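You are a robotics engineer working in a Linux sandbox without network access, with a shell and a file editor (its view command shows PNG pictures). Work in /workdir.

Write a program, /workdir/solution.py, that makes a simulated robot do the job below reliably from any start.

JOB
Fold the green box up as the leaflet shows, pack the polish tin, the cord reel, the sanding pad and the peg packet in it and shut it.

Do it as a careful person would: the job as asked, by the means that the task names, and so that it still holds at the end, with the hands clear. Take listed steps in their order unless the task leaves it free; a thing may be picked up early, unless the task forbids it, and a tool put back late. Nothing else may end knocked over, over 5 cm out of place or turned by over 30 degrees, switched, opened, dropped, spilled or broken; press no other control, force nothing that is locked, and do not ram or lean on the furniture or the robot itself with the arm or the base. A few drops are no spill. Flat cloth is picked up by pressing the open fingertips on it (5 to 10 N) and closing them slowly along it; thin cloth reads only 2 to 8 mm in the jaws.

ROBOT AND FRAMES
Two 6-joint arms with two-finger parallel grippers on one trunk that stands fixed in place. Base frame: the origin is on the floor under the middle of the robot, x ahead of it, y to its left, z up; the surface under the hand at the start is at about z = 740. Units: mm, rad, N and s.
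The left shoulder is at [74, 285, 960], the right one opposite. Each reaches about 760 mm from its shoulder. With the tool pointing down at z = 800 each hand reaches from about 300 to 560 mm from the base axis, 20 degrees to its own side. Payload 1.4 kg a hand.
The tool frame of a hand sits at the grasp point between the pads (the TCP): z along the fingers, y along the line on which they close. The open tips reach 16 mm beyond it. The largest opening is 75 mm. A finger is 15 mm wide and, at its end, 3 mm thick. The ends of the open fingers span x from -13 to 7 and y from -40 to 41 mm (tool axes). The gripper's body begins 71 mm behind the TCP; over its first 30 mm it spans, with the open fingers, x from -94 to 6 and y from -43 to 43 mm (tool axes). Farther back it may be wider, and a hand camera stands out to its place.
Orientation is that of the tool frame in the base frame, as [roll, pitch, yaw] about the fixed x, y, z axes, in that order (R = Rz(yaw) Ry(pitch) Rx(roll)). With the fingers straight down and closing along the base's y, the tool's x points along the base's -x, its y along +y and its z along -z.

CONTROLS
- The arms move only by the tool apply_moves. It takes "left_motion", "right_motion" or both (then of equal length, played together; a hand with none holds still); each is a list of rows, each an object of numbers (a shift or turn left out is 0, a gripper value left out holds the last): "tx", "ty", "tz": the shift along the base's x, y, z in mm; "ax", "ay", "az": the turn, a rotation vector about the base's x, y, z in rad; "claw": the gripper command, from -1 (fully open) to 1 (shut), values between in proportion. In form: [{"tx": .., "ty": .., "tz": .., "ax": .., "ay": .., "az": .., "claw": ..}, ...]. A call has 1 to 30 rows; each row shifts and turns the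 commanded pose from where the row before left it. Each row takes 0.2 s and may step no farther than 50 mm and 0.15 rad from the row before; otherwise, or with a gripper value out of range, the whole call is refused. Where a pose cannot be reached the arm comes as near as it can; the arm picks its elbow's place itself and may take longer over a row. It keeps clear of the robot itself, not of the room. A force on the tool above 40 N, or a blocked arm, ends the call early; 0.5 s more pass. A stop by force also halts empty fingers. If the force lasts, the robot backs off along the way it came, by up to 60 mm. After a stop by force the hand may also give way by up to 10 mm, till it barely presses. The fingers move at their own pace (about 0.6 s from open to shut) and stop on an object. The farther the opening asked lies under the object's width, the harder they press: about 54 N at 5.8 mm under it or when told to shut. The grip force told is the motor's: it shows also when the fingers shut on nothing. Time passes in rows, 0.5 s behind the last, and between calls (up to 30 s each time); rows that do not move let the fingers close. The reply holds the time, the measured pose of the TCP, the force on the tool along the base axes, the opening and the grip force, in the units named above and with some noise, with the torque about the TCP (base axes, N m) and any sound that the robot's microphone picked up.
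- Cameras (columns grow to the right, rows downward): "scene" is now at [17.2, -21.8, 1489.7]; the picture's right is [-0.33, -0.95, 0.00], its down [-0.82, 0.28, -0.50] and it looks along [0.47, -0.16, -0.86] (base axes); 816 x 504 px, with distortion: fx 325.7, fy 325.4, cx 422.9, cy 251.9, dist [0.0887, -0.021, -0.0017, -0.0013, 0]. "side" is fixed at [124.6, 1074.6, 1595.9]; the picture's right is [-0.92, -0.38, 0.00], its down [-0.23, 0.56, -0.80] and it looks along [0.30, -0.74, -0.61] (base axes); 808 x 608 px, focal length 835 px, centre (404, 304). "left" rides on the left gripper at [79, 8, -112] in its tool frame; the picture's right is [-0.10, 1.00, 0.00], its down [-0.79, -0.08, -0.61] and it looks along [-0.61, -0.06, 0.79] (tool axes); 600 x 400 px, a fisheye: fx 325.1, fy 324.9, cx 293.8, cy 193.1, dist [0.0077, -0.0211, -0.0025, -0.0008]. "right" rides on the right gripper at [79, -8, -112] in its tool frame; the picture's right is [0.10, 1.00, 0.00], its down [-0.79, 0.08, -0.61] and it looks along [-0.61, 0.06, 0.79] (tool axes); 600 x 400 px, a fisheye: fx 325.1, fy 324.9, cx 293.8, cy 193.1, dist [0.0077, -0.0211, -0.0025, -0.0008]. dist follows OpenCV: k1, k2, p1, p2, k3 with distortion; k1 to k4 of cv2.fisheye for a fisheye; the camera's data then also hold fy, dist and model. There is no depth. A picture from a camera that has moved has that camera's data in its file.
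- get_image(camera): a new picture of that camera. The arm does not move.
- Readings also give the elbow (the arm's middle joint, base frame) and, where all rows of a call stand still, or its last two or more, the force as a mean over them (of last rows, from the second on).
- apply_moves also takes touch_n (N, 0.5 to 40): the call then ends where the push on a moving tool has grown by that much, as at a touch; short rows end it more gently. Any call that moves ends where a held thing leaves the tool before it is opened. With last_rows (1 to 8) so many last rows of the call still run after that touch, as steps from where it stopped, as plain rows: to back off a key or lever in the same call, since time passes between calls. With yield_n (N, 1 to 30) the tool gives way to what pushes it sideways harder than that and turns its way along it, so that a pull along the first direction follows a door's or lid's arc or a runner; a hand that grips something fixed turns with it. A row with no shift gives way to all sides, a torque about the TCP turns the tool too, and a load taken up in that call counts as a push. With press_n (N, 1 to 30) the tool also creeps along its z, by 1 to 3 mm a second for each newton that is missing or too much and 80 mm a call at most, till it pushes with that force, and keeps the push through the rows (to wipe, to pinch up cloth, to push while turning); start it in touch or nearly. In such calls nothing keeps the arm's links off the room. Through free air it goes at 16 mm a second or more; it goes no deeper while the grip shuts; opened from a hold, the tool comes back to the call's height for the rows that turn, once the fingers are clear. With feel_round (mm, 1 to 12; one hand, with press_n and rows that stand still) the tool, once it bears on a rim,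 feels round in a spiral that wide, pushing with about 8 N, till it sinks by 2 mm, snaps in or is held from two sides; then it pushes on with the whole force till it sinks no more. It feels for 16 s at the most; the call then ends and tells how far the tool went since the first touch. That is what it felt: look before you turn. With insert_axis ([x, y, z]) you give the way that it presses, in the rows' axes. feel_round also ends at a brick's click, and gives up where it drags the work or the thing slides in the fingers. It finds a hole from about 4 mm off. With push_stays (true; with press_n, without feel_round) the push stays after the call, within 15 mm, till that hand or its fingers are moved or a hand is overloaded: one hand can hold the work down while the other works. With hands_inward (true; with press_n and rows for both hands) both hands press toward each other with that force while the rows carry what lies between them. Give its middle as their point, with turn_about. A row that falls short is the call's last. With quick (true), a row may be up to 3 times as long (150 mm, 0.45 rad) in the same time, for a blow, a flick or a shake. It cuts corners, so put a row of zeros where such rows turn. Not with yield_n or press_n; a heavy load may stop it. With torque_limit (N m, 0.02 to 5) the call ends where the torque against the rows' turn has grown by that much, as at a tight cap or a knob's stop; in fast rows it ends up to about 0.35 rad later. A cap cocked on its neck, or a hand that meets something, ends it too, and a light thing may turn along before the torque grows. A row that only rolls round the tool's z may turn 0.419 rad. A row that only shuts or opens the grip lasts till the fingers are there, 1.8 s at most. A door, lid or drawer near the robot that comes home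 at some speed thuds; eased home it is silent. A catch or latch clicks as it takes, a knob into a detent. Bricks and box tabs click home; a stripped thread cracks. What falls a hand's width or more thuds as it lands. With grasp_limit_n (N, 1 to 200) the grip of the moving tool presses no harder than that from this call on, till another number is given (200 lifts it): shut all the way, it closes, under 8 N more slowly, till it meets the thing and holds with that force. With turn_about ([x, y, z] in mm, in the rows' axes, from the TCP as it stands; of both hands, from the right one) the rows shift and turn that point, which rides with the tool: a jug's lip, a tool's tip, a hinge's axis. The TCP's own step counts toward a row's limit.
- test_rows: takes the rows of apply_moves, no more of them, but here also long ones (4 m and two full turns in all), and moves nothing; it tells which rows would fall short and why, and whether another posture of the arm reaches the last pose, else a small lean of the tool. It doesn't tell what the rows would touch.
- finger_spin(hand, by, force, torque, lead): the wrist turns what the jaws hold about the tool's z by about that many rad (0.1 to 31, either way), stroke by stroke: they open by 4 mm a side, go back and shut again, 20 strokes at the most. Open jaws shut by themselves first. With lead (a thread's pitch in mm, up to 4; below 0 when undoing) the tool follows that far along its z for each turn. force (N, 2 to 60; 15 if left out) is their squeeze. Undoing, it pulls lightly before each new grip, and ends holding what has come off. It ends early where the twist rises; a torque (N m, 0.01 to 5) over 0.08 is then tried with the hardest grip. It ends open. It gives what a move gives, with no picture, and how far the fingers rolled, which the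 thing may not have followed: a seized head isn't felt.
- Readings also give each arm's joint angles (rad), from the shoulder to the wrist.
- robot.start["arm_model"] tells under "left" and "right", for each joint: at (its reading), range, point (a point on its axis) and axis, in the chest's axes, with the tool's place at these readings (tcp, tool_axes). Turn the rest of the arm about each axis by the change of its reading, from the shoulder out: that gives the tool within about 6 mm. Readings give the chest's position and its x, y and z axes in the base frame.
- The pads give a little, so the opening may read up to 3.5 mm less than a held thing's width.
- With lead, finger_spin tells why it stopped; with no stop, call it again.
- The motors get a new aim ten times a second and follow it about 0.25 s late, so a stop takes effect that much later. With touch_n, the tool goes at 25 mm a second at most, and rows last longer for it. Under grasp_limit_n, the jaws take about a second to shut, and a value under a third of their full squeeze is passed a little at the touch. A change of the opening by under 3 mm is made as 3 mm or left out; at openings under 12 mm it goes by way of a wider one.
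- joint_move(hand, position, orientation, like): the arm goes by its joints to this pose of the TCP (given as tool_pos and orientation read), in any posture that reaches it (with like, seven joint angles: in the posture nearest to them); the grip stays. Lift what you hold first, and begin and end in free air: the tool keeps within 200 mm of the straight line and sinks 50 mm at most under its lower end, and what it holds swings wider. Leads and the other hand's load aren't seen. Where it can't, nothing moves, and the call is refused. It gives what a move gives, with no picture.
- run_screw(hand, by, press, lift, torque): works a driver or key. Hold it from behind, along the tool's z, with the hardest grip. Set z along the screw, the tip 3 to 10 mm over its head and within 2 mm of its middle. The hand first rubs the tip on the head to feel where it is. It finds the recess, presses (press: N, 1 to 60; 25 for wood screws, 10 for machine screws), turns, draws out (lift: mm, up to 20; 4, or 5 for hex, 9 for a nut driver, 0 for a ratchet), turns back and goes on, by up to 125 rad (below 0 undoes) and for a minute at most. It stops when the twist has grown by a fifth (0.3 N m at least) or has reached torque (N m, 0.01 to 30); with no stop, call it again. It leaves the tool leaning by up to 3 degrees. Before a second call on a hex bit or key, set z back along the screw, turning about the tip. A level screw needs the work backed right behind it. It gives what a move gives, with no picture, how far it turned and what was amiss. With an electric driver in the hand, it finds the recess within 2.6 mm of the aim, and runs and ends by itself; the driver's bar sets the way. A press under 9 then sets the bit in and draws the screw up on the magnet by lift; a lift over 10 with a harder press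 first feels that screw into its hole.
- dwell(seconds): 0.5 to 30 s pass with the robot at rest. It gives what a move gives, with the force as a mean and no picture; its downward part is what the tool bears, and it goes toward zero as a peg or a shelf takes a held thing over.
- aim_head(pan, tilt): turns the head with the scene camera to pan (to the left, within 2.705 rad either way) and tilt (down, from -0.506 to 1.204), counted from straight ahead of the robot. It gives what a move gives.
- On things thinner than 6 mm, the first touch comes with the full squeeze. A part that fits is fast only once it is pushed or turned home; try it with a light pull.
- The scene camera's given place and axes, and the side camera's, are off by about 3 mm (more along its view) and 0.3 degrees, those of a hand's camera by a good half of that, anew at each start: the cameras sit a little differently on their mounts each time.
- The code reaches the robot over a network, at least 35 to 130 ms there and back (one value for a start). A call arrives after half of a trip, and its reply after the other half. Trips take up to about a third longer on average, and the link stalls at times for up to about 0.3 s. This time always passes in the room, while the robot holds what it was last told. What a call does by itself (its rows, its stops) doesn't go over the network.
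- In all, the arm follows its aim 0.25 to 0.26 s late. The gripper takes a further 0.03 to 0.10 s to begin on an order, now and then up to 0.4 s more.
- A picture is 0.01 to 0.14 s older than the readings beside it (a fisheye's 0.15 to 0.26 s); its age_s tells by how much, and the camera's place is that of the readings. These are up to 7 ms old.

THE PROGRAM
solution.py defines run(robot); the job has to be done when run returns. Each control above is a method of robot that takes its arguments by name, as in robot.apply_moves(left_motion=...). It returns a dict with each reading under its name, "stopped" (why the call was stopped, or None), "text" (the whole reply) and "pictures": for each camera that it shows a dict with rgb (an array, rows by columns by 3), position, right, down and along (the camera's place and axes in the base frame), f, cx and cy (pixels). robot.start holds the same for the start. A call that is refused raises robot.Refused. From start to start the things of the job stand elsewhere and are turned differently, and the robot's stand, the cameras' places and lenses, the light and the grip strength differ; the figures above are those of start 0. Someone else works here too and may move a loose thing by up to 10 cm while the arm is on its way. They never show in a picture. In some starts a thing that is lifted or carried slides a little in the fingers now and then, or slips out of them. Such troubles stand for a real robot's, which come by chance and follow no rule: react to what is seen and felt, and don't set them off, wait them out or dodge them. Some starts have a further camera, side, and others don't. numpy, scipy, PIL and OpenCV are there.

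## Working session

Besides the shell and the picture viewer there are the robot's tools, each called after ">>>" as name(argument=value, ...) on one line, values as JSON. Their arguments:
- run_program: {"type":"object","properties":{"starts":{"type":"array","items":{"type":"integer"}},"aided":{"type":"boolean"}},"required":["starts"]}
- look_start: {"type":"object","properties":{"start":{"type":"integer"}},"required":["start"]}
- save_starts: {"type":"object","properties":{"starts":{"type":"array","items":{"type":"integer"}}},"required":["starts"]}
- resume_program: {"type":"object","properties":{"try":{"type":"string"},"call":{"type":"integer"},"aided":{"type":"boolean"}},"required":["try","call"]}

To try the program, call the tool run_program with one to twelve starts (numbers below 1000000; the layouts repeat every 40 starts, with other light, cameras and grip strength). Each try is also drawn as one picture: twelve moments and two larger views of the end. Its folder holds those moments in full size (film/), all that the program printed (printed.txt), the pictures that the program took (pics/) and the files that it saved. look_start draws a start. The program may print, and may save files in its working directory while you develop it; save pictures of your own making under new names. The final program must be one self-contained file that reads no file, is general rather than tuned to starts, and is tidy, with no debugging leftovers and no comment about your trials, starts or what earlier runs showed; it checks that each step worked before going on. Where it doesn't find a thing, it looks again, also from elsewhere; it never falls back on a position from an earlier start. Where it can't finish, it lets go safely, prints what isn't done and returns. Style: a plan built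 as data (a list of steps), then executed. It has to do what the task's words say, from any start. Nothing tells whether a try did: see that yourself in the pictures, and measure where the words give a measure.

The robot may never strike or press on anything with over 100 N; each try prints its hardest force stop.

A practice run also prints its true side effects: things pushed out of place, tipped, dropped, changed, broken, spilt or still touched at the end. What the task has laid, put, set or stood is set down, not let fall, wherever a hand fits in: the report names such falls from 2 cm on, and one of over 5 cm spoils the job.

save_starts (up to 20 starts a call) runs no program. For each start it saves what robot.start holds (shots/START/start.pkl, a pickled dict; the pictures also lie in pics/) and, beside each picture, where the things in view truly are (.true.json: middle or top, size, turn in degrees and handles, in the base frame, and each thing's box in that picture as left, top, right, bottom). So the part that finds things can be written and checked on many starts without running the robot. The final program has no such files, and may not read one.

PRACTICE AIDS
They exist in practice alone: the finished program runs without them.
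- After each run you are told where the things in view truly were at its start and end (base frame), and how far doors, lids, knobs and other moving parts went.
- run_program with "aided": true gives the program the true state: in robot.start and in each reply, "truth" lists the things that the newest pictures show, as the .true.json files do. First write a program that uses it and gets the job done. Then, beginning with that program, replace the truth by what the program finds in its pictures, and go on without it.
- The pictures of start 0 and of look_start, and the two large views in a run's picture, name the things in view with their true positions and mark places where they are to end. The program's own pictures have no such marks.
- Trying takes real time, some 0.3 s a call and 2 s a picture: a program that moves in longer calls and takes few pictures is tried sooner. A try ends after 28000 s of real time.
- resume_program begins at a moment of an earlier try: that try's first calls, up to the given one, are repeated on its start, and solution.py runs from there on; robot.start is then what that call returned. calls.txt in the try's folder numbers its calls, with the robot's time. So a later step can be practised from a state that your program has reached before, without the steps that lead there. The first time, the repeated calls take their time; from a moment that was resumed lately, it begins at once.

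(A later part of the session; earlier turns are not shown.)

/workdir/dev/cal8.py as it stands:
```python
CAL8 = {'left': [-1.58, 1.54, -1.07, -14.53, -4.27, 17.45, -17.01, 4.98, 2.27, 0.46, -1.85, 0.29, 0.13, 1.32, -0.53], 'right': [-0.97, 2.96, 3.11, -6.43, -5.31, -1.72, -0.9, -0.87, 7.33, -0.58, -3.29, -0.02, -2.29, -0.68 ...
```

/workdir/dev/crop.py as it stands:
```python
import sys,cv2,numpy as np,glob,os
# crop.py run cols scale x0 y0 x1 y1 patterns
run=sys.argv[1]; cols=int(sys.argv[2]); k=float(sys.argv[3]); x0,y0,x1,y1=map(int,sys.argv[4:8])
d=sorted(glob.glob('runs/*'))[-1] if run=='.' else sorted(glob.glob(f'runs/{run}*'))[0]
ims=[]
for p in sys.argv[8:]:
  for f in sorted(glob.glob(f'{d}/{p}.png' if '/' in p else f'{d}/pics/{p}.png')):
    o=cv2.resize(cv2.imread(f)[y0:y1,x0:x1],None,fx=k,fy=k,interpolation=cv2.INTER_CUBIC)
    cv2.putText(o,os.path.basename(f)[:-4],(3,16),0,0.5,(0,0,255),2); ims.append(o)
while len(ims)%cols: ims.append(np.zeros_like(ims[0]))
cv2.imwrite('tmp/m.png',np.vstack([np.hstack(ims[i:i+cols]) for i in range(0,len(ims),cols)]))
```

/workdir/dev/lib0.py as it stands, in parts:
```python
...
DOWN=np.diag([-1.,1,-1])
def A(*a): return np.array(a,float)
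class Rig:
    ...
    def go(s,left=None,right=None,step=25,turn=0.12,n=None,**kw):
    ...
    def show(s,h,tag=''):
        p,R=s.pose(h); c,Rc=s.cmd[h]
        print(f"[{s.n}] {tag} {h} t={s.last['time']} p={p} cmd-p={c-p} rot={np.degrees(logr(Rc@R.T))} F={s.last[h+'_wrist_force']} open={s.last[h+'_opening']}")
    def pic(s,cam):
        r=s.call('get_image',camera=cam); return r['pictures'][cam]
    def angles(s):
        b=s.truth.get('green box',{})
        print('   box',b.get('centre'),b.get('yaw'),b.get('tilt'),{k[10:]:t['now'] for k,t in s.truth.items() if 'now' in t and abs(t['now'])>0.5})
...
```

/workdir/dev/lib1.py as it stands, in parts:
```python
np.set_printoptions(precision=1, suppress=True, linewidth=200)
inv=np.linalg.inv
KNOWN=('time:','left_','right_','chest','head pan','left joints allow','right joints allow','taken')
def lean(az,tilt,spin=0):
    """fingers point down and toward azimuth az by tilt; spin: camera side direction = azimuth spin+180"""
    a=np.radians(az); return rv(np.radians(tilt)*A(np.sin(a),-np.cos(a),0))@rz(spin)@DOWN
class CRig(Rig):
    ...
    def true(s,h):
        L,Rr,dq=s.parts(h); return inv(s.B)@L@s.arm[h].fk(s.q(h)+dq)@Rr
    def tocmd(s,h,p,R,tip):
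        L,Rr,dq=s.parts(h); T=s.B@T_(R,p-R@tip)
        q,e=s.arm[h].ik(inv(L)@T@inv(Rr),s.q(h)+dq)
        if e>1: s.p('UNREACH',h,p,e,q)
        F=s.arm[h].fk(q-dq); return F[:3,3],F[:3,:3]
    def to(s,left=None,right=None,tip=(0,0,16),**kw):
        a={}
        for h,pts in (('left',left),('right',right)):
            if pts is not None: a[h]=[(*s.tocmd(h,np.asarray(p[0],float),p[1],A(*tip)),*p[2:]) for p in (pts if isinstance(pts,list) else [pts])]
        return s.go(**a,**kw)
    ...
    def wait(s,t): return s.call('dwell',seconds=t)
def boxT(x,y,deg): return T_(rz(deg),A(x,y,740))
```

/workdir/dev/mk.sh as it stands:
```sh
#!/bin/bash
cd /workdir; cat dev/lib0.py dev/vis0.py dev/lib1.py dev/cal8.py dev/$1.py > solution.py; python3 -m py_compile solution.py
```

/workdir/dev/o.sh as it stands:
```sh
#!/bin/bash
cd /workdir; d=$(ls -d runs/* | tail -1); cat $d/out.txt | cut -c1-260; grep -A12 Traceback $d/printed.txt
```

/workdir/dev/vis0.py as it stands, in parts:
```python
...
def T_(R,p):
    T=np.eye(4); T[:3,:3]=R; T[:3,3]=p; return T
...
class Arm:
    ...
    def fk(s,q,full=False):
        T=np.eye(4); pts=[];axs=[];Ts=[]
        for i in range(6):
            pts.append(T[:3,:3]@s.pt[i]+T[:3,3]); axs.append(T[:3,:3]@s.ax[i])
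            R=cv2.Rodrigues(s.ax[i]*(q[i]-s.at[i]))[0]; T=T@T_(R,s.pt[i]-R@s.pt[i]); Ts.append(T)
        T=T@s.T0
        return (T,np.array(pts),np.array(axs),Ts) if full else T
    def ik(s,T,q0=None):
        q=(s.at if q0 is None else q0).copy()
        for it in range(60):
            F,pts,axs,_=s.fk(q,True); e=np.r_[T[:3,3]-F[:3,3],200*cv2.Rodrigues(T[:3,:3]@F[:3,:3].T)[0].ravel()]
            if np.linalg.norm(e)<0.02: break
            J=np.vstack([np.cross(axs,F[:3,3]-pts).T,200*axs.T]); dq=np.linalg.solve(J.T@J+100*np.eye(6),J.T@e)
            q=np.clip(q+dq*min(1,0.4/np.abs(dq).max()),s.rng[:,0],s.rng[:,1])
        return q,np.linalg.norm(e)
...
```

View /workdir/tmp/m.png

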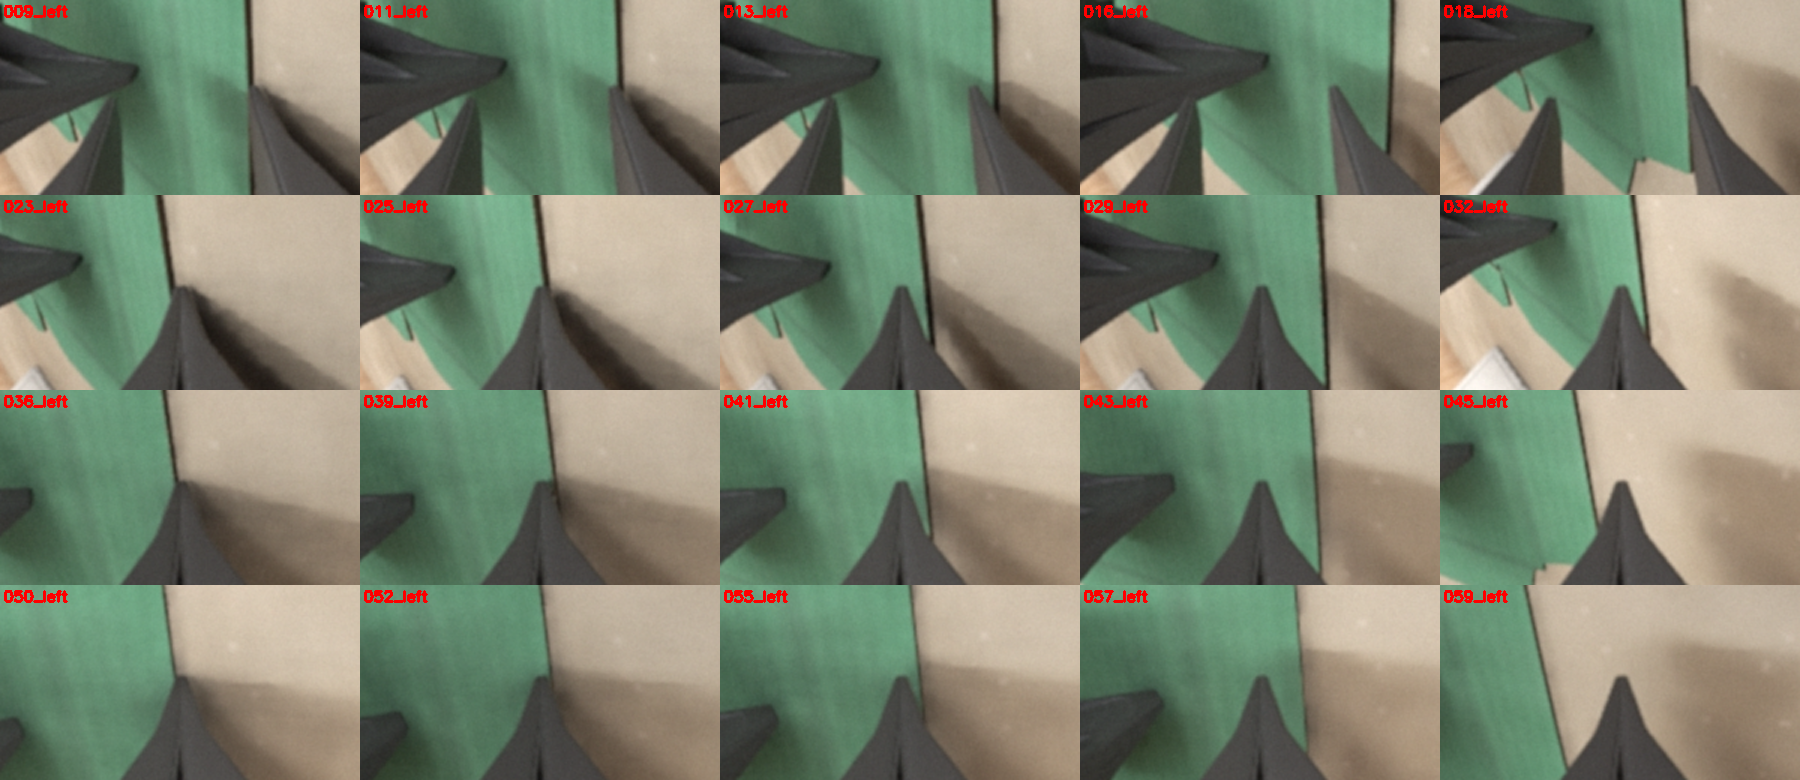

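```bash
cd /workdir; cat > dev/e5.py <<'E'
def run(robot):
    g=CRig(robot,CAL8,boxT(384,-27,2.8)); data=[]; rng=np.random.default_rng(0)
    def rec(h):
        g.go(**{h:(None,None)},n=3)
        q=g.q(h); qc=g.arm[h].ik(T_(*g.cmd[h][::-1]),q)[0]
        data.append((h,q,qc,g.last[h+'_wrist_force'],g.last[h+'_ft_torque'],g.true(h))); g.show(h)
    g.go(right=(A(250,-400,950),DOWN),step=40)
    for R,p in ((lean(0,0,0),A(0,50,0)),(lean(-60,25,-60),A(0,0,0)),(lean(30,25,0),A(0,100,0))):
        g.to(left=(p+A(0,0,40),R,1),step=40)
        for d in ((0,0,0),(0,0,-6),(0,0,-12),(0,0,-20),(15,0,-20),(-15,0,-20),(0,15,-20),(0,-15,-20),(0,0,-10)):
            g.to(left=(p+A(*d),R),step=8); rec('left')
        g.to(left=(p+A(0,0,40),R,1),step=40); rec('left')
    g.pic('left'); g.angles()
    pickle.dump((data,robot.start['arm_model']),open('data.pkl','wb'))
E
dev/mk.sh e5; cat > tmp/stiff.py <<'E'
import sys,glob; sys.path.insert(0,'dev')
from vis0 import *
data,m=pickle.load(open(sorted(glob.glob('runs/*'))[-1]+'/data.pkl','rb')); arm=Arm(m['left'])
X=[];Y=[]
for h,q,qc,F,M,T in data:
    Tt,pts,axs,_=arm.fk(q,True); J=np.vstack([np.cross(axs,Tt[:3,3]-pts).T/1000,axs.T])
    X.append(qc-q); Y.append(-J.T@np.r_[F,M])
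X=np.array(X);Y=np.array(Y)
for j in range(6):
    k=np.polyfit(X[:,j],Y[:,j],1); print(j,k,'res',np.std(Y[:,j]-np.polyval(k,X[:,j])).round(3),'range',Y[:,j].min().round(2),Y[:,j].max().round(2))
E
```

```text
(no output)
```

>>> run_program(starts=[8], aided=true)

```text
start 8: the program ran to its end; ended at 76 s after 65 calls; force stops 0; side effects: none; picture: runs/012_start8/film.png
truly, at the start (base frame, mm): green box middle [384.0, -27.0, 741.0], turned 3.0 degrees; polish tin middle [382.0, -286.0, 750.0], turned 178.0 degrees; green box inside top [384.0, -25.0, 743.0], turned 3.0 degrees; cord reel middle [547.0, -278.0, 751.0], turned 79.0 degrees; sanding pad middle [291.0, -368.0, 750.0], turned -25.0 degrees; peg packet middle [245.0, -227.0, 750.0], turned 78.0 degrees; green box left side middle [274.0, -32.0, 741.0], turned to 0.0 degrees (shut 90.0, open 0.0); green box left back ear middle [269.0, 78.0, 741.0], turned to 0.0 degrees (shut 90.0, open 0.0); green box left front ear middle [280.0, -145.0, 741.0], turned to -0.0 degrees (shut 90.0, open 0.0); green box back wall middle [379.0, 84.0, 741.0], turned to -0.0 degrees (shut 90.0, open 0.0); green box front wall middle [390.0, -138.0, 741.0], turned to -0.0 degrees (shut 90.0, open 0.0); green box wall top middle [391.0, -165.0, 741.0], turned to -0.0 degrees (shut 90.0, open 0.0); green box left lid wing middle [273.0, 187.0, 741.0], turned to 0.0 degrees (shut 90.0, open 0.0); green box inner wall middle [393.0, -192.0, 741.0], turned to 0.0 degrees (shut 90.0, open 0.0); green box right side middle [495.0, -21.0, 741.0], turned to 0.0 degrees (shut 90.0, open 0.0); green box lid middle [374.0, 189.0, 741.0], turned to 0.0 degrees (shut 90.0, open 0.0)
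truly, at the end (base frame, mm): green box middle [393.0, -36.0, 741.0], turned 3.0 degrees; polish tin middle [382.0, -286.0, 750.0], turned 178.0 degrees; green box inside top [393.0, -34.0, 743.0], turned 3.0 degrees; cord reel middle [547.0, -278.0, 751.0], turned 79.0 degrees; sanding pad middle [291.0, -368.0, 750.0], turned -25.0 degrees; peg packet middle [245.0, -227.0, 750.0], turned 78.0 degrees; green box back wall middle [387.0, 75.0, 741.0], turned to 0.0 degrees (shut 90.0, open 0.0); green box left back ear middle [277.0, 68.0, 742.0], turned to 0.1 degrees (shut 90.0, open 0.0); green box lid middle [381.0, 180.0, 741.0], turned to -0.0 degrees (shut 90.0, open 0.0); green box right back ear middle [497.0, 80.0, 742.0], turned to 0.1 degrees (shut 90.0, open 0.0); green box left lid wing middle [281.0, 178.0, 742.0], turned to 0.0 degrees (shut 90.0, open 0.0); green box left side middle [282.0, -42.0, 742.0], turned to 0.0 degrees (shut 90.0, open 0.0); green box right lid wing middle [482.0, 189.0, 742.0], turned to 0.0 degrees (shut 90.0, open 0.0); green box right side middle [503.0, -30.0, 742.0], turned to 0.1 degrees (shut 90.0, open 0.0); green box lid flap middle [376.0, 281.0, 741.0], turned to -0.0 degrees (shut 90.0, open 0.0); green box front wall middle [399.0, -146.0, 742.0], turned to 0.1 degrees (shut 90.0, open 0.0)
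truly, parts that move: green box left side turns from 90 (shut) to 0 (open) degrees: 0 at the start, 0 to 0 on the way, 0 at the end; green box left back ear turns from 90 (shut) to 0 (open) degrees: 0 at the start, 0 to 0.1 on the way, 0.1 at the end; green box left front ear turns from 90 (shut) to 0 (open) degrees: -0 at the start, -0 to -0 on the way, 0 at the end; green box back wall turns from 90 (shut) to 0 (open) degrees: -0 at the start, -0 to 0.1 on the way, 0 at the end; green box front wall turns from 90 (shut) to 0 (open) degrees: -0 at the start, -0 to 0.1 on the way, 0.1 at the end; green box wall top turns from 90 (shut) to 0 (open) degrees: -0 at the start, -0 to -0 on the way, 0 at the end; green box left lid wing turns from 90 (shut) to 0 (open) degrees: 0 at the start, 0 to 0 on the way, 0 at the end; green box inner wall turns from 90 (shut) to 0 (open) degrees: 0 at the start, 0 to 0 on the way, 0 at the end
```

```bash
cd /workdir; dev/o.sh; python3 tmp/stiff.py
```

```text
[4]  l tip=[ 0.  49.1  2.2] lag=[ 0.   0.8 -2.1] F=[-0.6 -0.1  1. ] open=0.0  
[6]  l tip=[ 0.2 49.1  2.1] lag=[-0.2  0.8 -7.9] F=[-0.6  0.4  3.1] open=0.0  
[8]  l tip=[ 0.4 49.2  1.7] lag=[ -0.4   0.6 -13.6] F=[-2.1  1.6  5.6] open=0.0  
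[10]  l tip=[ 0.4 49.2  1.6] lag=[ -0.5   0.6 -21.5] F=[-2.4  2.2  7.7] open=0.0  
[12]  l tip=[ 2.3 50.3  1.8] lag=[ 11.7  -0.4 -22.4] F=[-4.1  1.9  7.8] open=0.0  
[14]  l tip=[-1.1 48.4  1.7] lag=[-13.2   1.4 -21. ] F=[2.7 1.  8.6] open=0.0  
[16]  l tip=[ 2.  51.2  1.4] lag=[ -1.9  12.9 -20.6] F=[-1.4 -0.   7.3] open=0.0  
[18]  l tip=[-0.6 47.6  1.5] lag=[  0.2 -12.1 -22.2] F=[-1.3  4.6  8.6] open=0.0  
[20]  l tip=[ 0.9 49.5  1.7] lag=[ -1.    0.5 -11.8] F=[ 0.8 -0.7  4.1] open=0.0  
[22]  l tip=[-0.3 50.4 37.3] lag=[ 0.2 -0.3  2.6] F=[ 0.   0.4 -0.5] open=0.0  
[25]  l tip=[ 2.7 -0.5  4.3] lag=[-2.6  0.5 -4.1] F=[-0.4  0.2  2.6] open=0.0  
[27]  l tip=[ 3.  -0.4  4.1] lag=[-2.9  0.4 -9.9] F=[-0.9  1.3  4.7] open=0.0  
[29]  l tip=[ 2.7 -0.4  3.9] lag=[ -2.6   0.3 -15.7] F=[-3.   3.5  8. ] open=0.0  
[31]  l tip=[ 3.1 -1.5  3.9] lag=[ -3.1   1.4 -23.6] F=[-2.7  4.1 11.1] open=0.0  
[33]  l tip=[12.2 -5.7  3.8] lag=[  2.4   5.2 -23.5] F=[-4.4  2.5  9.7] open=0.0  
[35]  l tip=[ 8.6 -7.4  4.3] lag=[-22.6   7.3 -22.5] F=[1.6 2.8 8.9] open=0.0  
[37]  l tip=[11.7 -4.7  4.3] lag=[-11.4  19.  -22.2] F=[-1.2 -0.6  7.2] open=0.0  
[39]  l tip=[ 11.6 -14.5   4. ] lag=[-11.2  -0.4 -23.4] F=[-1.9  4.9  9.3] open=0.0  
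[41]  l tip=[ 13.8 -12.1   4.3] lag=[-13.3  11.9 -12.9] F=[ 1.4 -1.5  3.9] open=0.0  
[43]  l tip=[-0.   1.9 35.3] lag=[ 0.1 -1.8  4.5] F=[ 0.4 -0.3 -0.7] open=0.0  
[46]  l tip=[ 1.3 98.   4.3] lag=[-1.3  1.9 -4.2] F=[-1.4  0.9  1.7] open=0.0  
[48]  l tip=[ 1.3 98.   4. ] lag=[-1.4  1.9 -9.9] F=[-1.4  0.3  4.7] open=0.0  
[50]  l tip=[ 1.5 98.4  3.8] lag=[ -1.6   1.5 -15.7] F=[-2.   0.6  8.1] open=0.0  
[52]  l tip=[ 1.6 98.4  3.6] lag=[ -1.7   1.5 -23.5] F=[-3.6  0.7 12.4] open=0.0  
[54]  l tip=[ 2.6 98.1  3.2] lag=[ 11.5   1.6 -23.9] F=[-6.4  0.3 13.6] open=0.0  
[56]  l tip=[-0.1 97.3  3.9] lag=[-14.2   2.8 -22.9] F=[-0.4  0.1 10.7] open=0.0  
[58]  l tip=[ 2.4 99.1  3.7] lag=[ -2.4  15.  -22.9] F=[-3.3 -2.3 12.1] open=0.0  
[60]  l tip=[ 0.6 96.1  3.4] lag=[ -0.9 -10.4 -24. ] F=[-3.5  2.6 11.4] open=0.0  
[62]  l tip=[ 2.  98.2  4.1] lag=[ -2.1   1.9 -14.1] F=[-1.6 -0.9  7.8] open=0.0  
[64]  l tip=[  2.6 102.5  38. ] lag=[-2.5 -2.3  2. ] F=[-0.2  0.  -0.1] open=0.0  
     t 75.5 box [393.0, -36.0, 741.0] 3.0 0 {}
0 [69.47 -0.07] res 0.199 range -1.51 1.41
1 [64.79  0.44] res 0.475 range -0.24 4.31
2 [63.89 -0.06] res 0.413 range -0.33 2.09
3 [15.8   0.03] res 0.232 range -1.48 0.73
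4 [15.3   0.01] res 0.082 range -0.48 0.38
5 [6.86 0.  ] res 0.043 range -0.14 0.23
```

```bash
cd /workdir; python3 - <<'E'
s=open('dev/lib1.py').read()
s=s.replace("def tocmd(s,h,p,R,tip):","def tocmd(s,h,p,R,tip,F=None):")
s=s.replace("        F=s.arm[h].fk(q-dq); return","""        if F is not None:
            Tt,pts,axs,_=s.arm[h].fk(q,True); q=q+np.cross(axs,(Tt@np.r_[tip,1])[:3]-pts)@(s.B[:3,:3]@np.asarray(F,float))/1000/KP
        F=s.arm[h].fk(q-dq); return""")
s=s.replace("a[h]=[(*s.tocmd(h,np.asarray(p[0],float),p[1],A(*tip)),*p[2:])","a[h]=[(*s.tocmd(h,np.asarray(p[0],float),p[1],A(*tip),p[3] if len(p)>3 else None),*p[2:3])")
s=s.replace("inv=np.linalg.inv\n","inv=np.linalg.inv\nKP=A(72,72,72,16,16,8)\n")
open('dev/lib1.py','w').write(s)
E
cat > dev/e3.py <<'E'
def run(robot):
    g=CRig(robot,CAL8,boxT(384,-27,2.8))
    Rr=lean(70,40,90)
    g.to(left=((0,400,80),lean(-90,30,0),1),step=40)
    g.to(right=((0,240,60),Rr,1),step=40,tip=(5,0,16))
    g.to(right=((0,240,1),Rr),step=10,tip=(5,0,16)); g.show('right')
    g.to(right=((0,240,3),Rr,None,(0,0,-25)),step=10,tip=(5,0,16)); g.show('right')
    for tilt,op,fin,fup in ((55,40,6,4),(55,0,6,4),(30,0,6,4),(15,0,6,4)):
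        Rl=lean(-90,tilt,0); g.p('---',tilt,op,fin,fup)
        sg=-1 if Rl[2,1]>0 else 1
        tip=(0,sg*op/2,16)
        g.to(left=((0,350,30),Rl,1-op/37.5),tip=tip); g.to(left=((0,345,-1),Rl),step=10,tip=tip); g.show('left','down',tip)
        g.to(left=((0,337,0),Rl,None,(0,-3,-1)),step=5,tip=tip); g.show('left','in',tip)
        g.to(left=((0,337,0),Rl,None,(0,-fin,0)),step=5,tip=tip); g.show('left','in',tip); g.pic('left'); g.angles()
        for f in (2,fup,fup+2):
            g.to(left=((0,337,0),Rl,None,(0,-fin,f)),step=3,tip=tip); g.show('left','up',tip); g.pic('left'); g.angles()
        p=(g.true('left')@np.r_[tip,1])[:3]
        g.to(left=[(p+A(0,5,5),Rl),((0,360,30),Rl)],tip=tip); g.pic('left'); g.angles()
        if g.truth['green box lid flap']['now']>5: break
    g.to(right=((0,250,60),Rr))
E
dev/mk.sh e3
```

```text
(no output)
```

>>> run_program(starts=[8], aided=true)

```text
start 8: the program ran to its end; ended at 54 s after 57 calls; force stops 0; side effects: none; picture: runs/013_start8/film.png
truly, at the start (base frame, mm): green box middle [384.0, -27.0, 741.0], turned 3.0 degrees; polish tin middle [382.0, -286.0, 750.0], turned 178.0 degrees; green box inside top [384.0, -25.0, 743.0], turned 3.0 degrees; cord reel middle [547.0, -278.0, 751.0], turned 79.0 degrees; sanding pad middle [291.0, -368.0, 750.0], turned -25.0 degrees; peg packet middle [245.0, -227.0, 750.0], turned 78.0 degrees; green box left side middle [274.0, -32.0, 741.0], turned to 0.0 degrees (shut 90.0, open 0.0); green box left back ear middle [269.0, 78.0, 741.0], turned to 0.0 degrees (shut 90.0, open 0.0); green box left front ear middle [280.0, -145.0, 741.0], turned to -0.0 degrees (shut 90.0, open 0.0); green box back wall middle [379.0, 84.0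, 741.0], turned to -0.0 degrees (shut 90.0, open 0.0); green box front wall middle [390.0, -138.0, 741.0], turned to -0.0 degrees (shut 90.0, open 0.0); green box wall top middle [391.0, -165.0, 741.0], turned to -0.0 degrees (shut 90.0, open 0.0); green box left lid wing middle [273.0, 187.0, 741.0], turned to 0.0 degrees (shut 90.0, open 0.0); green box inner wall middle [393.0, -192.0, 741.0], turned to 0.0 degrees (shut 90.0, open 0.0); green box right side middle [495.0, -21.0, 741.0], turned to 0.0 degrees (shut 90.0, open 0.0); green box lid middle [374.0, 189.0, 741.0], turned to 0.0 degrees (shut 90.0, open 0.0)
truly, at the end (base frame, mm): green box middle [386.0, -34.0, 742.0], turned 3.0 degrees; polish tin middle [382.0, -286.0, 750.0], turned 178.0 degrees; green box inside top [386.0, -32.0, 743.0], turned 3.0 degrees; cord reel middle [547.0, -278.0, 751.0], turned 79.0 degrees; sanding pad middle [291.0, -368.0, 750.0], turned -25.0 degrees; peg packet middle [245.0, -227.0, 750.0], turned 78.0 degrees; green box lid middle [375.0, 182.0, 741.0], turned to 0.0 degrees (shut 90.0, open 0.0); green box lid flap middle [370.0, 283.0, 742.0], turned to 0.0 degrees (shut 90.0, open 0.0); green box left lid wing middle [275.0, 180.0, 742.0], turned to 0.1 degrees (shut 90.0, open 0.0); green box right lid wing middle [476.0, 190.0, 742.0], turned to 0.1 degrees (shut 90.0, open 0.0); green box back wall middle [381.0, 77.0, 742.0], turned to -0.0 degrees (shut 90.0, open 0.0); green box left back ear middle [270.0, 71.0, 742.0], turned to 0.0 degrees (shut 90.0, open 0.0); green box right back ear middle [491.0, 82.0, 742.0], turned to -0.0 degrees (shut 90.0, open 0.0); green box left side middle [276.0, -40.0, 742.0], turned to -0.0 degrees (shut 90.0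, open 0.0); green box right side middle [497.0, -28.0, 742.0], turned to 0.0 degrees (shut 90.0, open 0.0); green box front wall middle [392.0, -145.0, 742.0], turned to 0.0 degrees (shut 90.0, open 0.0)
truly, parts that move: green box left side turns from 90 (shut) to 0 (open) degrees: 0 at the start, 0 to 0 on the way, -0 at the end; green box left back ear turns from 90 (shut) to 0 (open) degrees: 0 at the start, 0 to 0 on the way, 0 at the end; green box left front ear turns from 90 (shut) to 0 (open) degrees: -0 at the start, -0 to -0 on the way, -0 at the end; green box back wall turns from 90 (shut) to 0 (open) degrees: -0 at the start, -0 to -0 on the way, -0 at the end; green box front wall turns from 90 (shut) to 0 (open) degrees: -0 at the start, -0 to -0 on the way, 0 at the end; green box wall top turns from 90 (shut) to 0 (open) degrees: -0 at the start, -0 to -0 on the way, -0 at the end; green box left lid wing turns from 90 (shut) to 0 (open) degrees: 0 at the start, 0 to 0.1 on the way, 0.1 at the end; green box inner wall turns from 90 (shut) to 0 (open) degrees: 0 at the start, 0 to 0 on the way, 0 at the end
```

```bash
cd /workdir; dev/o.sh; python3 dev/crop.py . 5 1.5 170 90 410 220 '00[1-9]*' '0[1-9]*'
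```

```text
[3]  r tip=[  0.3 243.7   8.3] lag=[-0.6  0.3 -4.3] F=[-2.7 -2.6  1.7] open=0.0  
  [4] TEXT stops so far: 1
  [4] TEXT stopped in row 21 (right hand): the arm was blocked (hand on something outside); the commanded pose is now the measured one
[4]  r tip=[ -0.5 244.3   8.6] lag=[0. 0. 0.] F=[-1.6 -3.8  2.1] open=0.0 STOP 
--- 55 40 6 4
  [5] TEXT stops so far: 1
  [6] TEXT stops so far: 1
[6] down l tip=[ -2.5 347.5   1.7] lag=[ 2.4 -2.4 -2.8] F=[-1.7 -0.3  1. ] open=39.9  
  [7] TEXT stops so far: 1
[7] in l tip=[ -1.2 338.9   1.7] lag=[-1.3 -9.1 -1.6] F=[ 2.8  5.5 -0.6] open=39.9  
  [8] TEXT stops so far: 1
[8] in l tip=[ -2.2 336.4   2. ] lag=[ -1.9 -15.4   4. ] F=[ 3.5  7.9 -1.7] open=40.2  
     t 18.6 box [385.0, -29.0, 741.0] 3.0 0 {}
  [10] TEXT stops so far: 1
[10] up l tip=[ -1.8 335.1   3.5] lag=[ -1.2 -15.6   8.3] F=[-0.6  4.3  0.2] open=40.2  
     t 19.9 box [385.0, -29.0, 741.0] 3.0 0 {}
  [12] TEXT stops so far: 1
[12] up l tip=[ -1.7 334.8   5.9] lag=[ -0.4 -16.8  11.7] F=[ 0.6  3.9 -1.6] open=40.2  
     t 21.1 box [385.0, -30.0, 741.0] 3.0 0 {'lid flap': 3.4}
  [14] TEXT stops so far: 1
[14] up l tip=[ -1.3 334.    9.4] lag=[ -0.  -17.7  14.1] F=[ 1.4  4.6 -3.1] open=40.2  
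     t 22.3 box [385.0, -30.0, 741.0] 3.0 0 {'lid flap': 8.1}
  [16] TEXT stops so far: 1
     t 23.6 box [385.0, -30.0, 741.0] 3.0 0 {}
--- 55 0 6 4
  [18] TEXT stops so far: 1
  [19] TEXT stops so far: 1
[19] down l tip=[  0.5 346.9   0.9] lag=[-0.4 -1.8 -1.9] F=[-0.9 -0.9  1.2] open=0.0  
  [20] TEXT stops so far: 1
[20] in l tip=[ -0.9 336.7   0.6] lag=[-1.6 -6.7 -0.9] F=[-2.7  2.5  2.9] open=0.0  
  [21] TEXT stops so far: 1
[21] in l tip=[ -0.5 335.3   1.2] lag=[ -3.5 -13.8   4.2] F=[0.6 6.  0.4] open=0.0  
     t 28.8 box [386.0, -31.0, 741.0] 3.0 0 {}
  [23] TEXT stops so far: 1
[23] up l tip=[ -0.6 333.8   3.4] lag=[ -2.4 -14.1   8.1] F=[ 0.1  3.  -0.8] open=0.0  
     t 30.0 box [386.0, -32.0, 741.0] 3.0 0 {'lid flap': 2.5}
  [25] TEXT stops so far: 1
[25] up l tip=[  0.  332.7   5.7] lag=[ -2.1 -14.7  11.8] F=[ 0.5  3.1 -2.4] open=0.0  
     t 31.2 box [386.0, -33.0, 741.0] 3.0 0 {'lid flap': 5.7}
  [27] TEXT stops so far: 1
[27] up l tip=[ -2.8 320.7  19.4] lag=[ 1.2 -5.   4.6] F=[-0.4  1.5 -1.4] open=0.0  
     t 32.5 box [387.0, -34.0, 742.0] 3.0 0 {}
  [29] TEXT stops so far: 1
     t 33.7 box [387.0, -34.0, 741.0] 3.0 0 {}
--- 30 0 6 4
  [31] TEXT stops so far: 1
  [32] TEXT stops so far: 1
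[32] down l tip=[  0.8 347.9   2.3] lag=[-0.7 -2.8 -3.2] F=[0.1 0.4 1.2] open=0.0  
  [33] TEXT stops so far: 1
[33] in l tip=[ -2.8 332.5   1.4] lag=[-0.6 -4.9 -1.2] F=[-1.2  0.5 -0.2] open=0.0  
  [34] TEXT stops so far: 1
[34] in l tip=[ -6.  321.    5.8] lag=[ 0.3 -4.3 -1. ] F=[-2.  -0.2  0.7] open=0.0  
     t 39.0 box [387.0, -34.0, 741.0] 3.0 0 {}
  [36] TEXT stops so far: 1
[36] up l tip=[ -6.5 317.3   8.2] lag=[ 2.  -2.3  1. ] F=[ 0.4  0.1 -1.2] open=0.0  
     t 40.0 box [387.0, -34.0, 741.0] 3.0 0 {}
  [38] TEXT stops so far: 1
[38] up l tip=[ -5.1 316.3  12.3] lag=[ 1.9 -2.8  1.3] F=[-0.2 -0.8  0.1] open=0.0  
     t 41.1 box [387.0, -34.0, 742.0] 3.0 0 {}
  [40] TEXT stops so far: 1
[40] up l tip=[ -3.9 314.3  18. ] lag=[ 2.  -2.4  0.2] F=[-2.2 -0.6  0.6] open=0.0  
     t 42.1 box [387.0, -34.0, 742.0] 3.0 0 {}
  [42] TEXT stops so far: 1
     t 43.3 box [387.0, -34.0, 742.0] 3.0 0 {}
--- 15 0 6 4
  [44] TEXT stops so far: 1
  [45] TEXT stops so far: 1
[45] down l tip=[  0.9 347.5   1.6] lag=[-0.9 -2.4 -2.4] F=[-0.  -0.5  1.1] open=0.0  
  [46] TEXT stops so far: 1
[46] in l tip=[ -2.6 333.9   0. ] lag=[ 0.1 -7.  -0.6] F=[-2.3  1.   1.6] open=0.0  
  [47] TEXT stops so far: 1
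[47] in l tip=[ -4.8 319.    3.1] lag=[ 1.3 -3.7 -0.1] F=[-2.1 -0.6  0.2] open=0.0  
     t 48.5 box [387.0, -34.0, 742.0] 3.0 0 {}
  [49] TEXT stops so far: 1
[49] up l tip=[ -3.9 317.2   5.8] lag=[ 2.1 -3.   0.8] F=[ 0.3 -0.6 -0.7] open=0.0  
     t 49.5 box [387.0, -34.0, 742.0] 3.0 0 {}
  [51] TEXT stops so far: 1
[51] up l tip=[ -1.  315.3   9.6] lag=[ 1.  -2.   0.7] F=[ 4.2  1.6 -2.3] open=0.0  
     t 50.6 box [387.0, -34.0, 742.0] 3.0 0 {}
  [53] TEXT stops so far: 1
[53] up l tip=[  0.2 314.6  13.3] lag=[ 1.4 -2.2  0.7] F=[-0.5  0.6 -0.6] open=0.0  
     t 51.6 box [387.0, -34.0, 742.0] 3.0 0 {}
  [55] TEXT stops so far: 1
     t 52.8 box [387.0, -33.0, 741.0] 3.0 0 {}
  [57] TEXT stops so far: 1
```

```bash
cd /workdir; sed -i "s/'taken')/'taken','stops so far')/" dev/lib1.py; cat > dev/e3.py <<'E'
def run(robot):
    g=CRig(robot,CAL8,boxT(384,-27,2.8))
    Rr=lean(70,40,90)
    g.to(left=((0,400,80),lean(-90,30,0),1),step=40)
    g.to(right=((0,225,60),Rr,1),step=40,tip=(5,0,16))
    g.to(right=((0,225,3),Rr),step=10,tip=(5,0,16)); g.show('right')
    g.to(right=((0,225,5),Rr,None,(0,0,-10)),step=10,tip=(5,0,16)); g.show('right')
    Rl=lean(-90,45,0); tip=(0,0,16); H=297.5
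    def arc(a,r,f=0,off=0):
        c,s=np.cos(np.radians(a)),np.sin(np.radians(a)); return (A(0,H+r*c+off*s,1.4+r*s-off*c),Rl,None,A(0,-f*c,-f*s))
    g.to(left=((0,350,30),Rl,1)); g.to(left=((0,345,-1),Rl),step=10); g.show('left','down',tip)
    g.to(left=((0,339,0),Rl,None,(0,-3,-1)),step=5); g.show('left','in',tip)
    g.to(left=((0,339,0),Rl,None,(0,-6,0)),step=5); g.show('left','in',tip)
    for a in (15,25,35,45,55,65):
        g.to(left=arc(a,41,6),step=3); g.show('left',a); g.pic('left'); g.angles()
    for a,r in ((70,35),(80,30),(90,30)):
        g.to(left=arc(a,r,0,4),step=3); g.show('left',a); g.pic('left'); g.angles()
    for amax in (90,105,120,135,150):
        g.to(left=[arc(a,32,0,4) for a in range(60,amax+1,15)],step=6); g.show('left',amax); g.pic('left'); g.angles('held')
        g.to(left=[arc(a,32,0,4) for a in range(amax,14,-15)],step=6); g.pic('left'); g.angles('free')
        g.wait(5); g.pic('left'); g.angles('5s')
    g.wait(30); g.pic('left'); g.angles('30s')
    g.wait(30); g.pic('left'); g.angles('60s')
    g.to(right=((0,225,60),Rr),left=((0,360,60),Rl))
E
dev/mk.sh e3
```

```text
(no output)
```

>>> run_program(starts=[8], aided=true)

```text
start 8: the program ran to its end; ended at 150 s after 61 calls; force stops 0; side effects: none; picture: runs/014_start8/film.png
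truly, at the start (base frame, mm): green box middle [384.0, -27.0, 741.0], turned 3.0 degrees; polish tin middle [382.0, -286.0, 750.0], turned 178.0 degrees; green box inside top [384.0, -25.0, 743.0], turned 3.0 degrees; cord reel middle [547.0, -278.0, 751.0], turned 79.0 degrees; sanding pad middle [291.0, -368.0, 750.0], turned -25.0 degrees; peg packet middle [245.0, -227.0, 750.0], turned 78.0 degrees; green box left side middle [274.0, -32.0, 741.0], turned to 0.0 degrees (shut 90.0, open 0.0); green box left back ear middle [269.0, 78.0, 741.0], turned to 0.0 degrees (shut 90.0, open 0.0); green box left front ear middle [280.0, -145.0, 741.0], turned to -0.0 degrees (shut 90.0, open 0.0); green box back wall middle [379.0, 84.0, 741.0], turned to -0.0 degrees (shut 90.0, open 0.0); green box front wall middle [390.0, -138.0, 741.0], turned to -0.0 degrees (shut 90.0, open 0.0); green box wall top middle [391.0, -165.0, 741.0], turned to -0.0 degrees (shut 90.0, open 0.0); green box left lid wing middle [273.0, 187.0, 741.0], turned to 0.0 degrees (shut 90.0, open 0.0); green box inner wall middle [393.0, -192.0, 741.0], turned to 0.0 degrees (shut 90.0, open 0.0); green box right side middle [495.0, -21.0, 741.0], turned to 0.0 degrees (shut 90.0, open 0.0); green box lid middle [374.0, 189.0, 741.0], turned to 0.0 degrees (shut 90.0, open 0.0)
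truly, at the end (base frame, mm): green box middle [383.0, -32.0, 742.0], turned 3.0 degrees; polish tin middle [382.0, -286.0, 750.0], turned 178.0 degrees; green box inside top [383.0, -31.0, 743.0], turned 3.0 degrees; cord reel middle [547.0, -278.0, 751.0], turned 79.0 degrees; sanding pad middle [291.0, -368.0, 750.0], turned -25.0 degrees; peg packet middle [245.0, -227.0, 750.0], turned 78.0 degrees; green box lid middle [370.0, 183.0, 741.0], turned to 0.0 degrees (shut 90.0, open 0.0); green box lid flap middle [364.0, 284.0, 742.0], turned to 0.1 degrees (shut 90.0, open 0.0); green box left lid wing middle [269.0, 181.0, 742.0], turned to 0.1 degrees (shut 90.0, open 0.0); green box right lid wing middle [470.0, 193.0, 742.0], turned to 0.1 degrees (shut 90.0, open 0.0); green box back wall middle [376.0, 78.0, 742.0], turned to -0.0 degrees (shut 90.0, open 0.0); green box left back ear middle [266.0, 71.0, 742.0], turned to 0.0 degrees (shut 90.0, open 0.0); green box right back ear middle [486.0, 84.0, 742.0], turned to 0.0 degrees (shut 90.0, open 0.0); green box left side middle [272.0, -39.0, 742.0], turned to 0.0 degrees (shut 90.0, open 0.0); green box right side middle [493.0, -26.0, 742.0], turned to 0.0 degrees (shut 90.0, open 0.0); green box front wall middle [389.0, -143.0, 742.0], turned to 0.0 degrees (shut 90.0, open 0.0)
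truly, parts that move: green box left side turns from 90 (shut) to 0 (open) degrees: 0 at the start, 0 to 0 on the way, 0 at the end; green box left back ear turns from 90 (shut) to 0 (open) degrees: 0 at the start, 0 to 0 on the way, 0 at the end; green box left front ear turns from 90 (shut) to 0 (open) degrees: -0 at the start, -0 to -0 on the way, -0 at the end; green box back wall turns from 90 (shut) to 0 (open) degrees: -0 at the start, -0 to -0 on the way, -0 at the end; green box front wall turns from 90 (shut) to 0 (open) degrees: -0 at the start, -0 to -0 on the way, 0 at the end; green box wall top turns from 90 (shut) to 0 (open) degrees: -0 at the start, -0 to -0 on the way, -0 at the end; green box left lid wing turns from 90 (shut) to 0 (open) degrees: 0 at the start, 0 to 0.1 on the way, 0.1 at the end; green box inner wall turns from 90 (shut) to 0 (open) degrees: 0 at the start, 0 to 0 on the way, 0 at the end
```

```bash
cd /workdir; dev/o.sh; python3 dev/crop.py . 6 1.2 170 60 410 220 '00[1-9]*' '0[1-9]*'
```

```text
[3]  r tip=[  0.  228.9   8.9] lag=[-0.4  0.2 -2.8] F=[-0.6 -1.6  0.7] open=0.0  
[4]  r tip=[ -1.3 227.5   5.2] lag=[-30.1 -42.6 -62.1] F=[-2.4 -2.  11.8] open=0.0  
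[6] down l tip=[  0.3 346.8   0.3] lag=[-0.3 -1.7 -1.4] F=[-3.8 -1.4  2. ] open=0.0  
[7] in l tip=[  0.3 340.1   0.1] lag=[-3.3 -8.9 -0. ] F=[0.3 4.2 1.7] open=0.0  
[8] in l tip=[  0.5 339.5   0.6] lag=[ -5.4 -17.8   5.1] F=[-0.7  6.5  1.3] open=0.0  
[9] 15 l tip=[ -6.7 324.9   9.3] lag=[ 0.7 -3.8  3.9] F=[-1.6 -1.1  0.5] open=0.0  
     t 16.5 box [385.0, -27.0, 741.0] 3.0 0 {}
[11] 25 l tip=[ -6.9 321.9  13.6] lag=[ 0.9 -1.2  3.5] F=[ 3.8  2.9 -2.8] open=0.0  
     t 17.5 box [385.0, -27.0, 741.0] 3.0 0 {}
[13] 35 l tip=[ -6.9 320.   18.5] lag=[ 1.1 -0.4  2. ] F=[ 1.2  0.9 -1.1] open=0.0  
     t 18.5 box [385.0, -27.0, 741.0] 3.0 0 {}
[15] 45 l tip=[ -5.7 317.9  21.7] lag=[0.2 0.1 1.6] F=[ 0.9  1.  -0.9] open=0.0  
     t 19.6 box [385.0, -27.0, 741.0] 3.0 0 {}
[17] 55 l tip=[ -5.5 315.8  24.2] lag=[ 0.4 -0.1  1. ] F=[ 1.3  0.6 -0.6] open=0.0  
     t 20.4 box [385.0, -27.0, 741.0] 3.0 0 {}
[19] 65 l tip=[ -4.8 312.5  25.4] lag=[0.2 0.3 1.2] F=[ 0.4  0.4 -0.8] open=0.0  
     t 21.4 box [385.0, -27.0, 741.0] 3.0 0 {}
[21] 70 l tip=[ -0.7 313.5  30.7] lag=[ 0.6 -0.3  2.1] F=[-0.7 -0.1 -0.1] open=0.0  
     t 22.6 box [385.0, -27.0, 741.0] 3.0 0 {}
[23] 80 l tip=[ -1.5 308.   28.2] lag=[ 1.4 -1.4  1.9] F=[ 1.   1.1 -0.7] open=0.0  
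     t 23.9 box [385.0, -27.0, 741.0] 3.0 0 {}
[25] 90 l tip=[ -1.2 302.6  29.6] lag=[ 1.1 -1.1  1.6] F=[-0.3  0.6 -0.1] open=0.0  
     t 24.9 box [385.0, -27.0, 741.0] 3.0 0 {}
[27] 90 l tip=[  0.1 303.7  31. ] lag=[-0.2 -2.2  2.2] F=[ 1.2  1.3 -0.1] open=0.0  
    held t 26.9 box [385.0, -27.0, 741.0] 3.0 0 {}
    free t 29.7 box [385.0, -27.0, 741.0] 3.0 0 {}
    5s t 35.4 box [385.0, -27.0, 741.0] 3.0 0 {}
[33] 105 l tip=[ -0.6 295.1  30.7] lag=[ 0.5 -2.   2.5] F=[ 1.   1.2 -0.1] open=0.0  
    held t 38.2 box [385.0, -27.0, 742.0] 3.0 0 {}
    free t 41.4 box [385.0, -27.0, 742.0] 3.0 0 {}
    5s t 47.0 box [385.0, -27.0, 741.0] 3.0 0 {}
[39] 120 l tip=[ -1.1 286.9  29.6] lag=[ 1.2 -1.8  1.4] F=[-0.9 -0.1  0.3] open=0.0  
    held t 50.2 box [385.0, -27.0, 741.0] 3.0 0 {}
    free t 53.9 box [385.0, -27.0, 741.0] 3.0 0 {}
    5s t 59.5 box [385.0, -27.0, 741.0] 3.0 0 {}
[45] 135 l tip=[  0.  280.8  26.8] lag=[-0.1 -3.  -0.2] F=[ 0.3 -0.1 -0.1] open=0.0  
    held t 63.1 box [385.0, -27.0, 741.0] 3.0 0 {}
    free t 67.2 box [385.0, -27.0, 741.0] 3.0 0 {}
    5s t 72.8 box [385.0, -27.0, 741.0] 3.0 0 {}
[51] 150 l tip=[  0.3 274.2  23. ] lag=[-0.2 -2.3 -2.2] F=[0.2 0.6 0.2] open=0.0  
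    held t 76.8 box [385.0, -27.0, 741.0] 3.0 0 {}
    free t 81.2 box [385.0, -27.0, 741.0] 3.0 0 {}
    5s t 86.8 box [385.0, -27.0, 741.0] 3.0 0 {}
    30s t 117.4 box [385.0, -27.0, 741.0] 3.0 0 {}
    60s t 148.1 box [385.0, -26.0, 741.0] 3.0 0 {}
```

```bash
cd /workdir; cat > dev/e3.py <<'E'
def run(robot):
    g=CRig(robot,CAL8,boxT(384,-27,2.8))
    # left holds the base; right lifts the near side with a pad
    Rr=lean(90,25,90); ht=(5,0,16)
    g.to(left=((-145,50,60),lean(0,10,-90),1),step=40)
    g.to(right=((-10,-55,60),Rr,1),step=40,tip=ht)
    g.to(right=((-10,-55,2),Rr),step=10,tip=ht); g.show('right')
    g.to(right=((-10,-55,3),Rr,None,(0,0,-15)),step=10,tip=ht); g.show('right')
    def edge():
        b=g.truth['green box']; return (inv(g.B)@np.r_[b['centre'],1])[0]-134.5
    def ang(): return g.truth['green box left side']['now']
    for tilt,op,fin in ((10,40,6),(18,40,6),(10,40,9)):
        Rl=lean(0,tilt,-90); g.p('---',tilt,op,fin); e=edge()
        sg=-1 if Rl[2,1]>0 else 1
        tip=(-3,sg*op/2,16)
        g.to(left=((e-8,50,30),Rl,1-op/37.5),tip=tip); g.to(left=((e-5,50,-1),Rl),step=10,tip=tip); g.show('left','down',tip)
        g.to(left=((e,50,0),Rl,None,(4,0,-2)),step=5,tip=tip); g.show('left','in',tip)
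        g.to(left=((e,50,0),Rl,None,(fin,0,-1)),step=5,tip=tip); g.show('left','in',tip); g.pic('left'); g.angles()
        def arc(a,r,f=0,off=0):
            c,s=np.cos(np.radians(a)),np.sin(np.radians(a)); return (A(e+48-r*c-off*s,50,r*s-off*c),Rl,None,A(f*c,0,-f*s*0.5))
        for a in (5,10,15,22,30,40,50,60):
            g.to(left=arc(a,48,fin),step=3,tip=tip); g.show('left',a,tip); g.pic('left'); g.angles()
            if a>14 and ang()<2: break
        p=(g.true('left')@np.r_[tip,1])[:3]
        g.to(left=[(p+A(-5,0,0),Rl),((e-10,50,p[2]),Rl)],tip=tip); g.pic('left'); g.angles()
        if ang()>5: break
    g.wait(10); g.pic('left'); g.angles()
E
dev/mk.sh e3
```

```text
(no output)
```

>>> run_program(starts=[8], aided=true)

```text
start 8: the program ran to its end; ended at 50 s after 45 calls; force stops 0; side effects: kit box is still touched; kit box left side is still touched; picture: runs/015_start8/film.png
truly, at the start (base frame, mm): green box middle [384.0, -27.0, 741.0], turned 3.0 degrees; polish tin middle [382.0, -286.0, 750.0], turned 178.0 degrees; green box inside top [384.0, -25.0, 743.0], turned 3.0 degrees; cord reel middle [547.0, -278.0, 751.0], turned 79.0 degrees; sanding pad middle [291.0, -368.0, 750.0], turned -25.0 degrees; peg packet middle [245.0, -227.0, 750.0], turned 78.0 degrees; green box left side middle [274.0, -32.0, 741.0], turned to 0.0 degrees (shut 90.0, open 0.0); green box left back ear middle [269.0, 78.0, 741.0], turned to 0.0 degrees (shut 90.0, open 0.0); green box left front ear middle [280.0, -145.0, 741.0], turned to -0.0 degrees (shut 90.0, open 0.0); green box back wall middle [379.0, 84.0, 741.0], turned to -0.0 degrees (shut 90.0, open 0.0); green box front wall middle [390.0, -138.0, 741.0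], turned to -0.0 degrees (shut 90.0, open 0.0); green box wall top middle [391.0, -165.0, 741.0], turned to -0.0 degrees (shut 90.0, open 0.0); green box left lid wing middle [273.0, 187.0, 741.0], turned to 0.0 degrees (shut 90.0, open 0.0); green box inner wall middle [393.0, -192.0, 741.0], turned to 0.0 degrees (shut 90.0, open 0.0); green box right side middle [495.0, -21.0, 741.0], turned to 0.0 degrees (shut 90.0, open 0.0); green box lid middle [374.0, 189.0, 741.0], turned to 0.0 degrees (shut 90.0, open 0.0)
truly, at the end (base frame, mm): green box middle [385.0, -27.0, 741.0], turned 3.0 degrees; polish tin middle [382.0, -286.0, 750.0], turned 178.0 degrees; green box inside top [385.0, -25.0, 743.0], turned 3.0 degrees; cord reel middle [547.0, -278.0, 751.0], turned 79.0 degrees; sanding pad middle [291.0, -368.0, 750.0], turned -25.0 degrees; peg packet middle [245.0, -227.0, 750.0], turned 78.0 degrees; green box front wall middle [390.0, -137.0, 741.0], turned to 0.0 degrees (shut 90.0, open 0.0); green box left side middle [275.0, -32.0, 742.0], turned to 0.0 degrees (shut 90.0, open 0.0); green box left back ear middle [270.0, 78.0, 742.0], turned to 0.0 degrees (shut 90.0, open 0.0); green box wall top middle [391.0, -165.0, 742.0], turned to -0.0 degrees (shut 90.0, open 0.0); green box inner wall middle [393.0, -192.0, 742.0], turned to -0.0 degrees (shut 90.0, open 0.0); green box left front ear middle [280.0, -144.0, 742.0], turned to 0.0 degrees (shut 90.0, open 0.0); green box right front ear middle [501.0, -134.0, 741.0], turned to 0.0 degrees (shut 90.0, open 0.0); green box back wall middle [380.0, 84.0, 741.0], turned to 0.0 degrees (shut 90.0, open 0.0); green box right side middle [496.0, -22.0, 741.0], turned to 0.0 degrees (shut 90.0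, open 0.0); green box left lid wing middle [274.0, 188.0, 741.0], turned to 0.0 degrees (shut 90.0, open 0.0)
truly, parts that move: green box left side turns from 90 (shut) to 0 (open) degrees: 0 at the start, 0 to 0.2 on the way, 0 at the end; green box left back ear turns from 90 (shut) to 0 (open) degrees: 0 at the start, 0 to 0 on the way, 0 at the end; green box left front ear turns from 90 (shut) to 0 (open) degrees: -0 at the start, -0 to -0 on the way, 0 at the end; green box back wall turns from 90 (shut) to 0 (open) degrees: -0 at the start, -0 to -0 on the way, 0 at the end; green box front wall turns from 90 (shut) to 0 (open) degrees: -0 at the start, -0 to -0 on the way, 0 at the end; green box wall top turns from 90 (shut) to 0 (open) degrees: -0 at the start, -0 to -0 on the way, -0 at the end; green box left lid wing turns from 90 (shut) to 0 (open) degrees: 0 at the start, 0 to 0 on the way, 0 at the end; green box inner wall turns from 90 (shut) to 0 (open) degrees: 0 at the start, 0 to 0 on the way, -0 at the end
```

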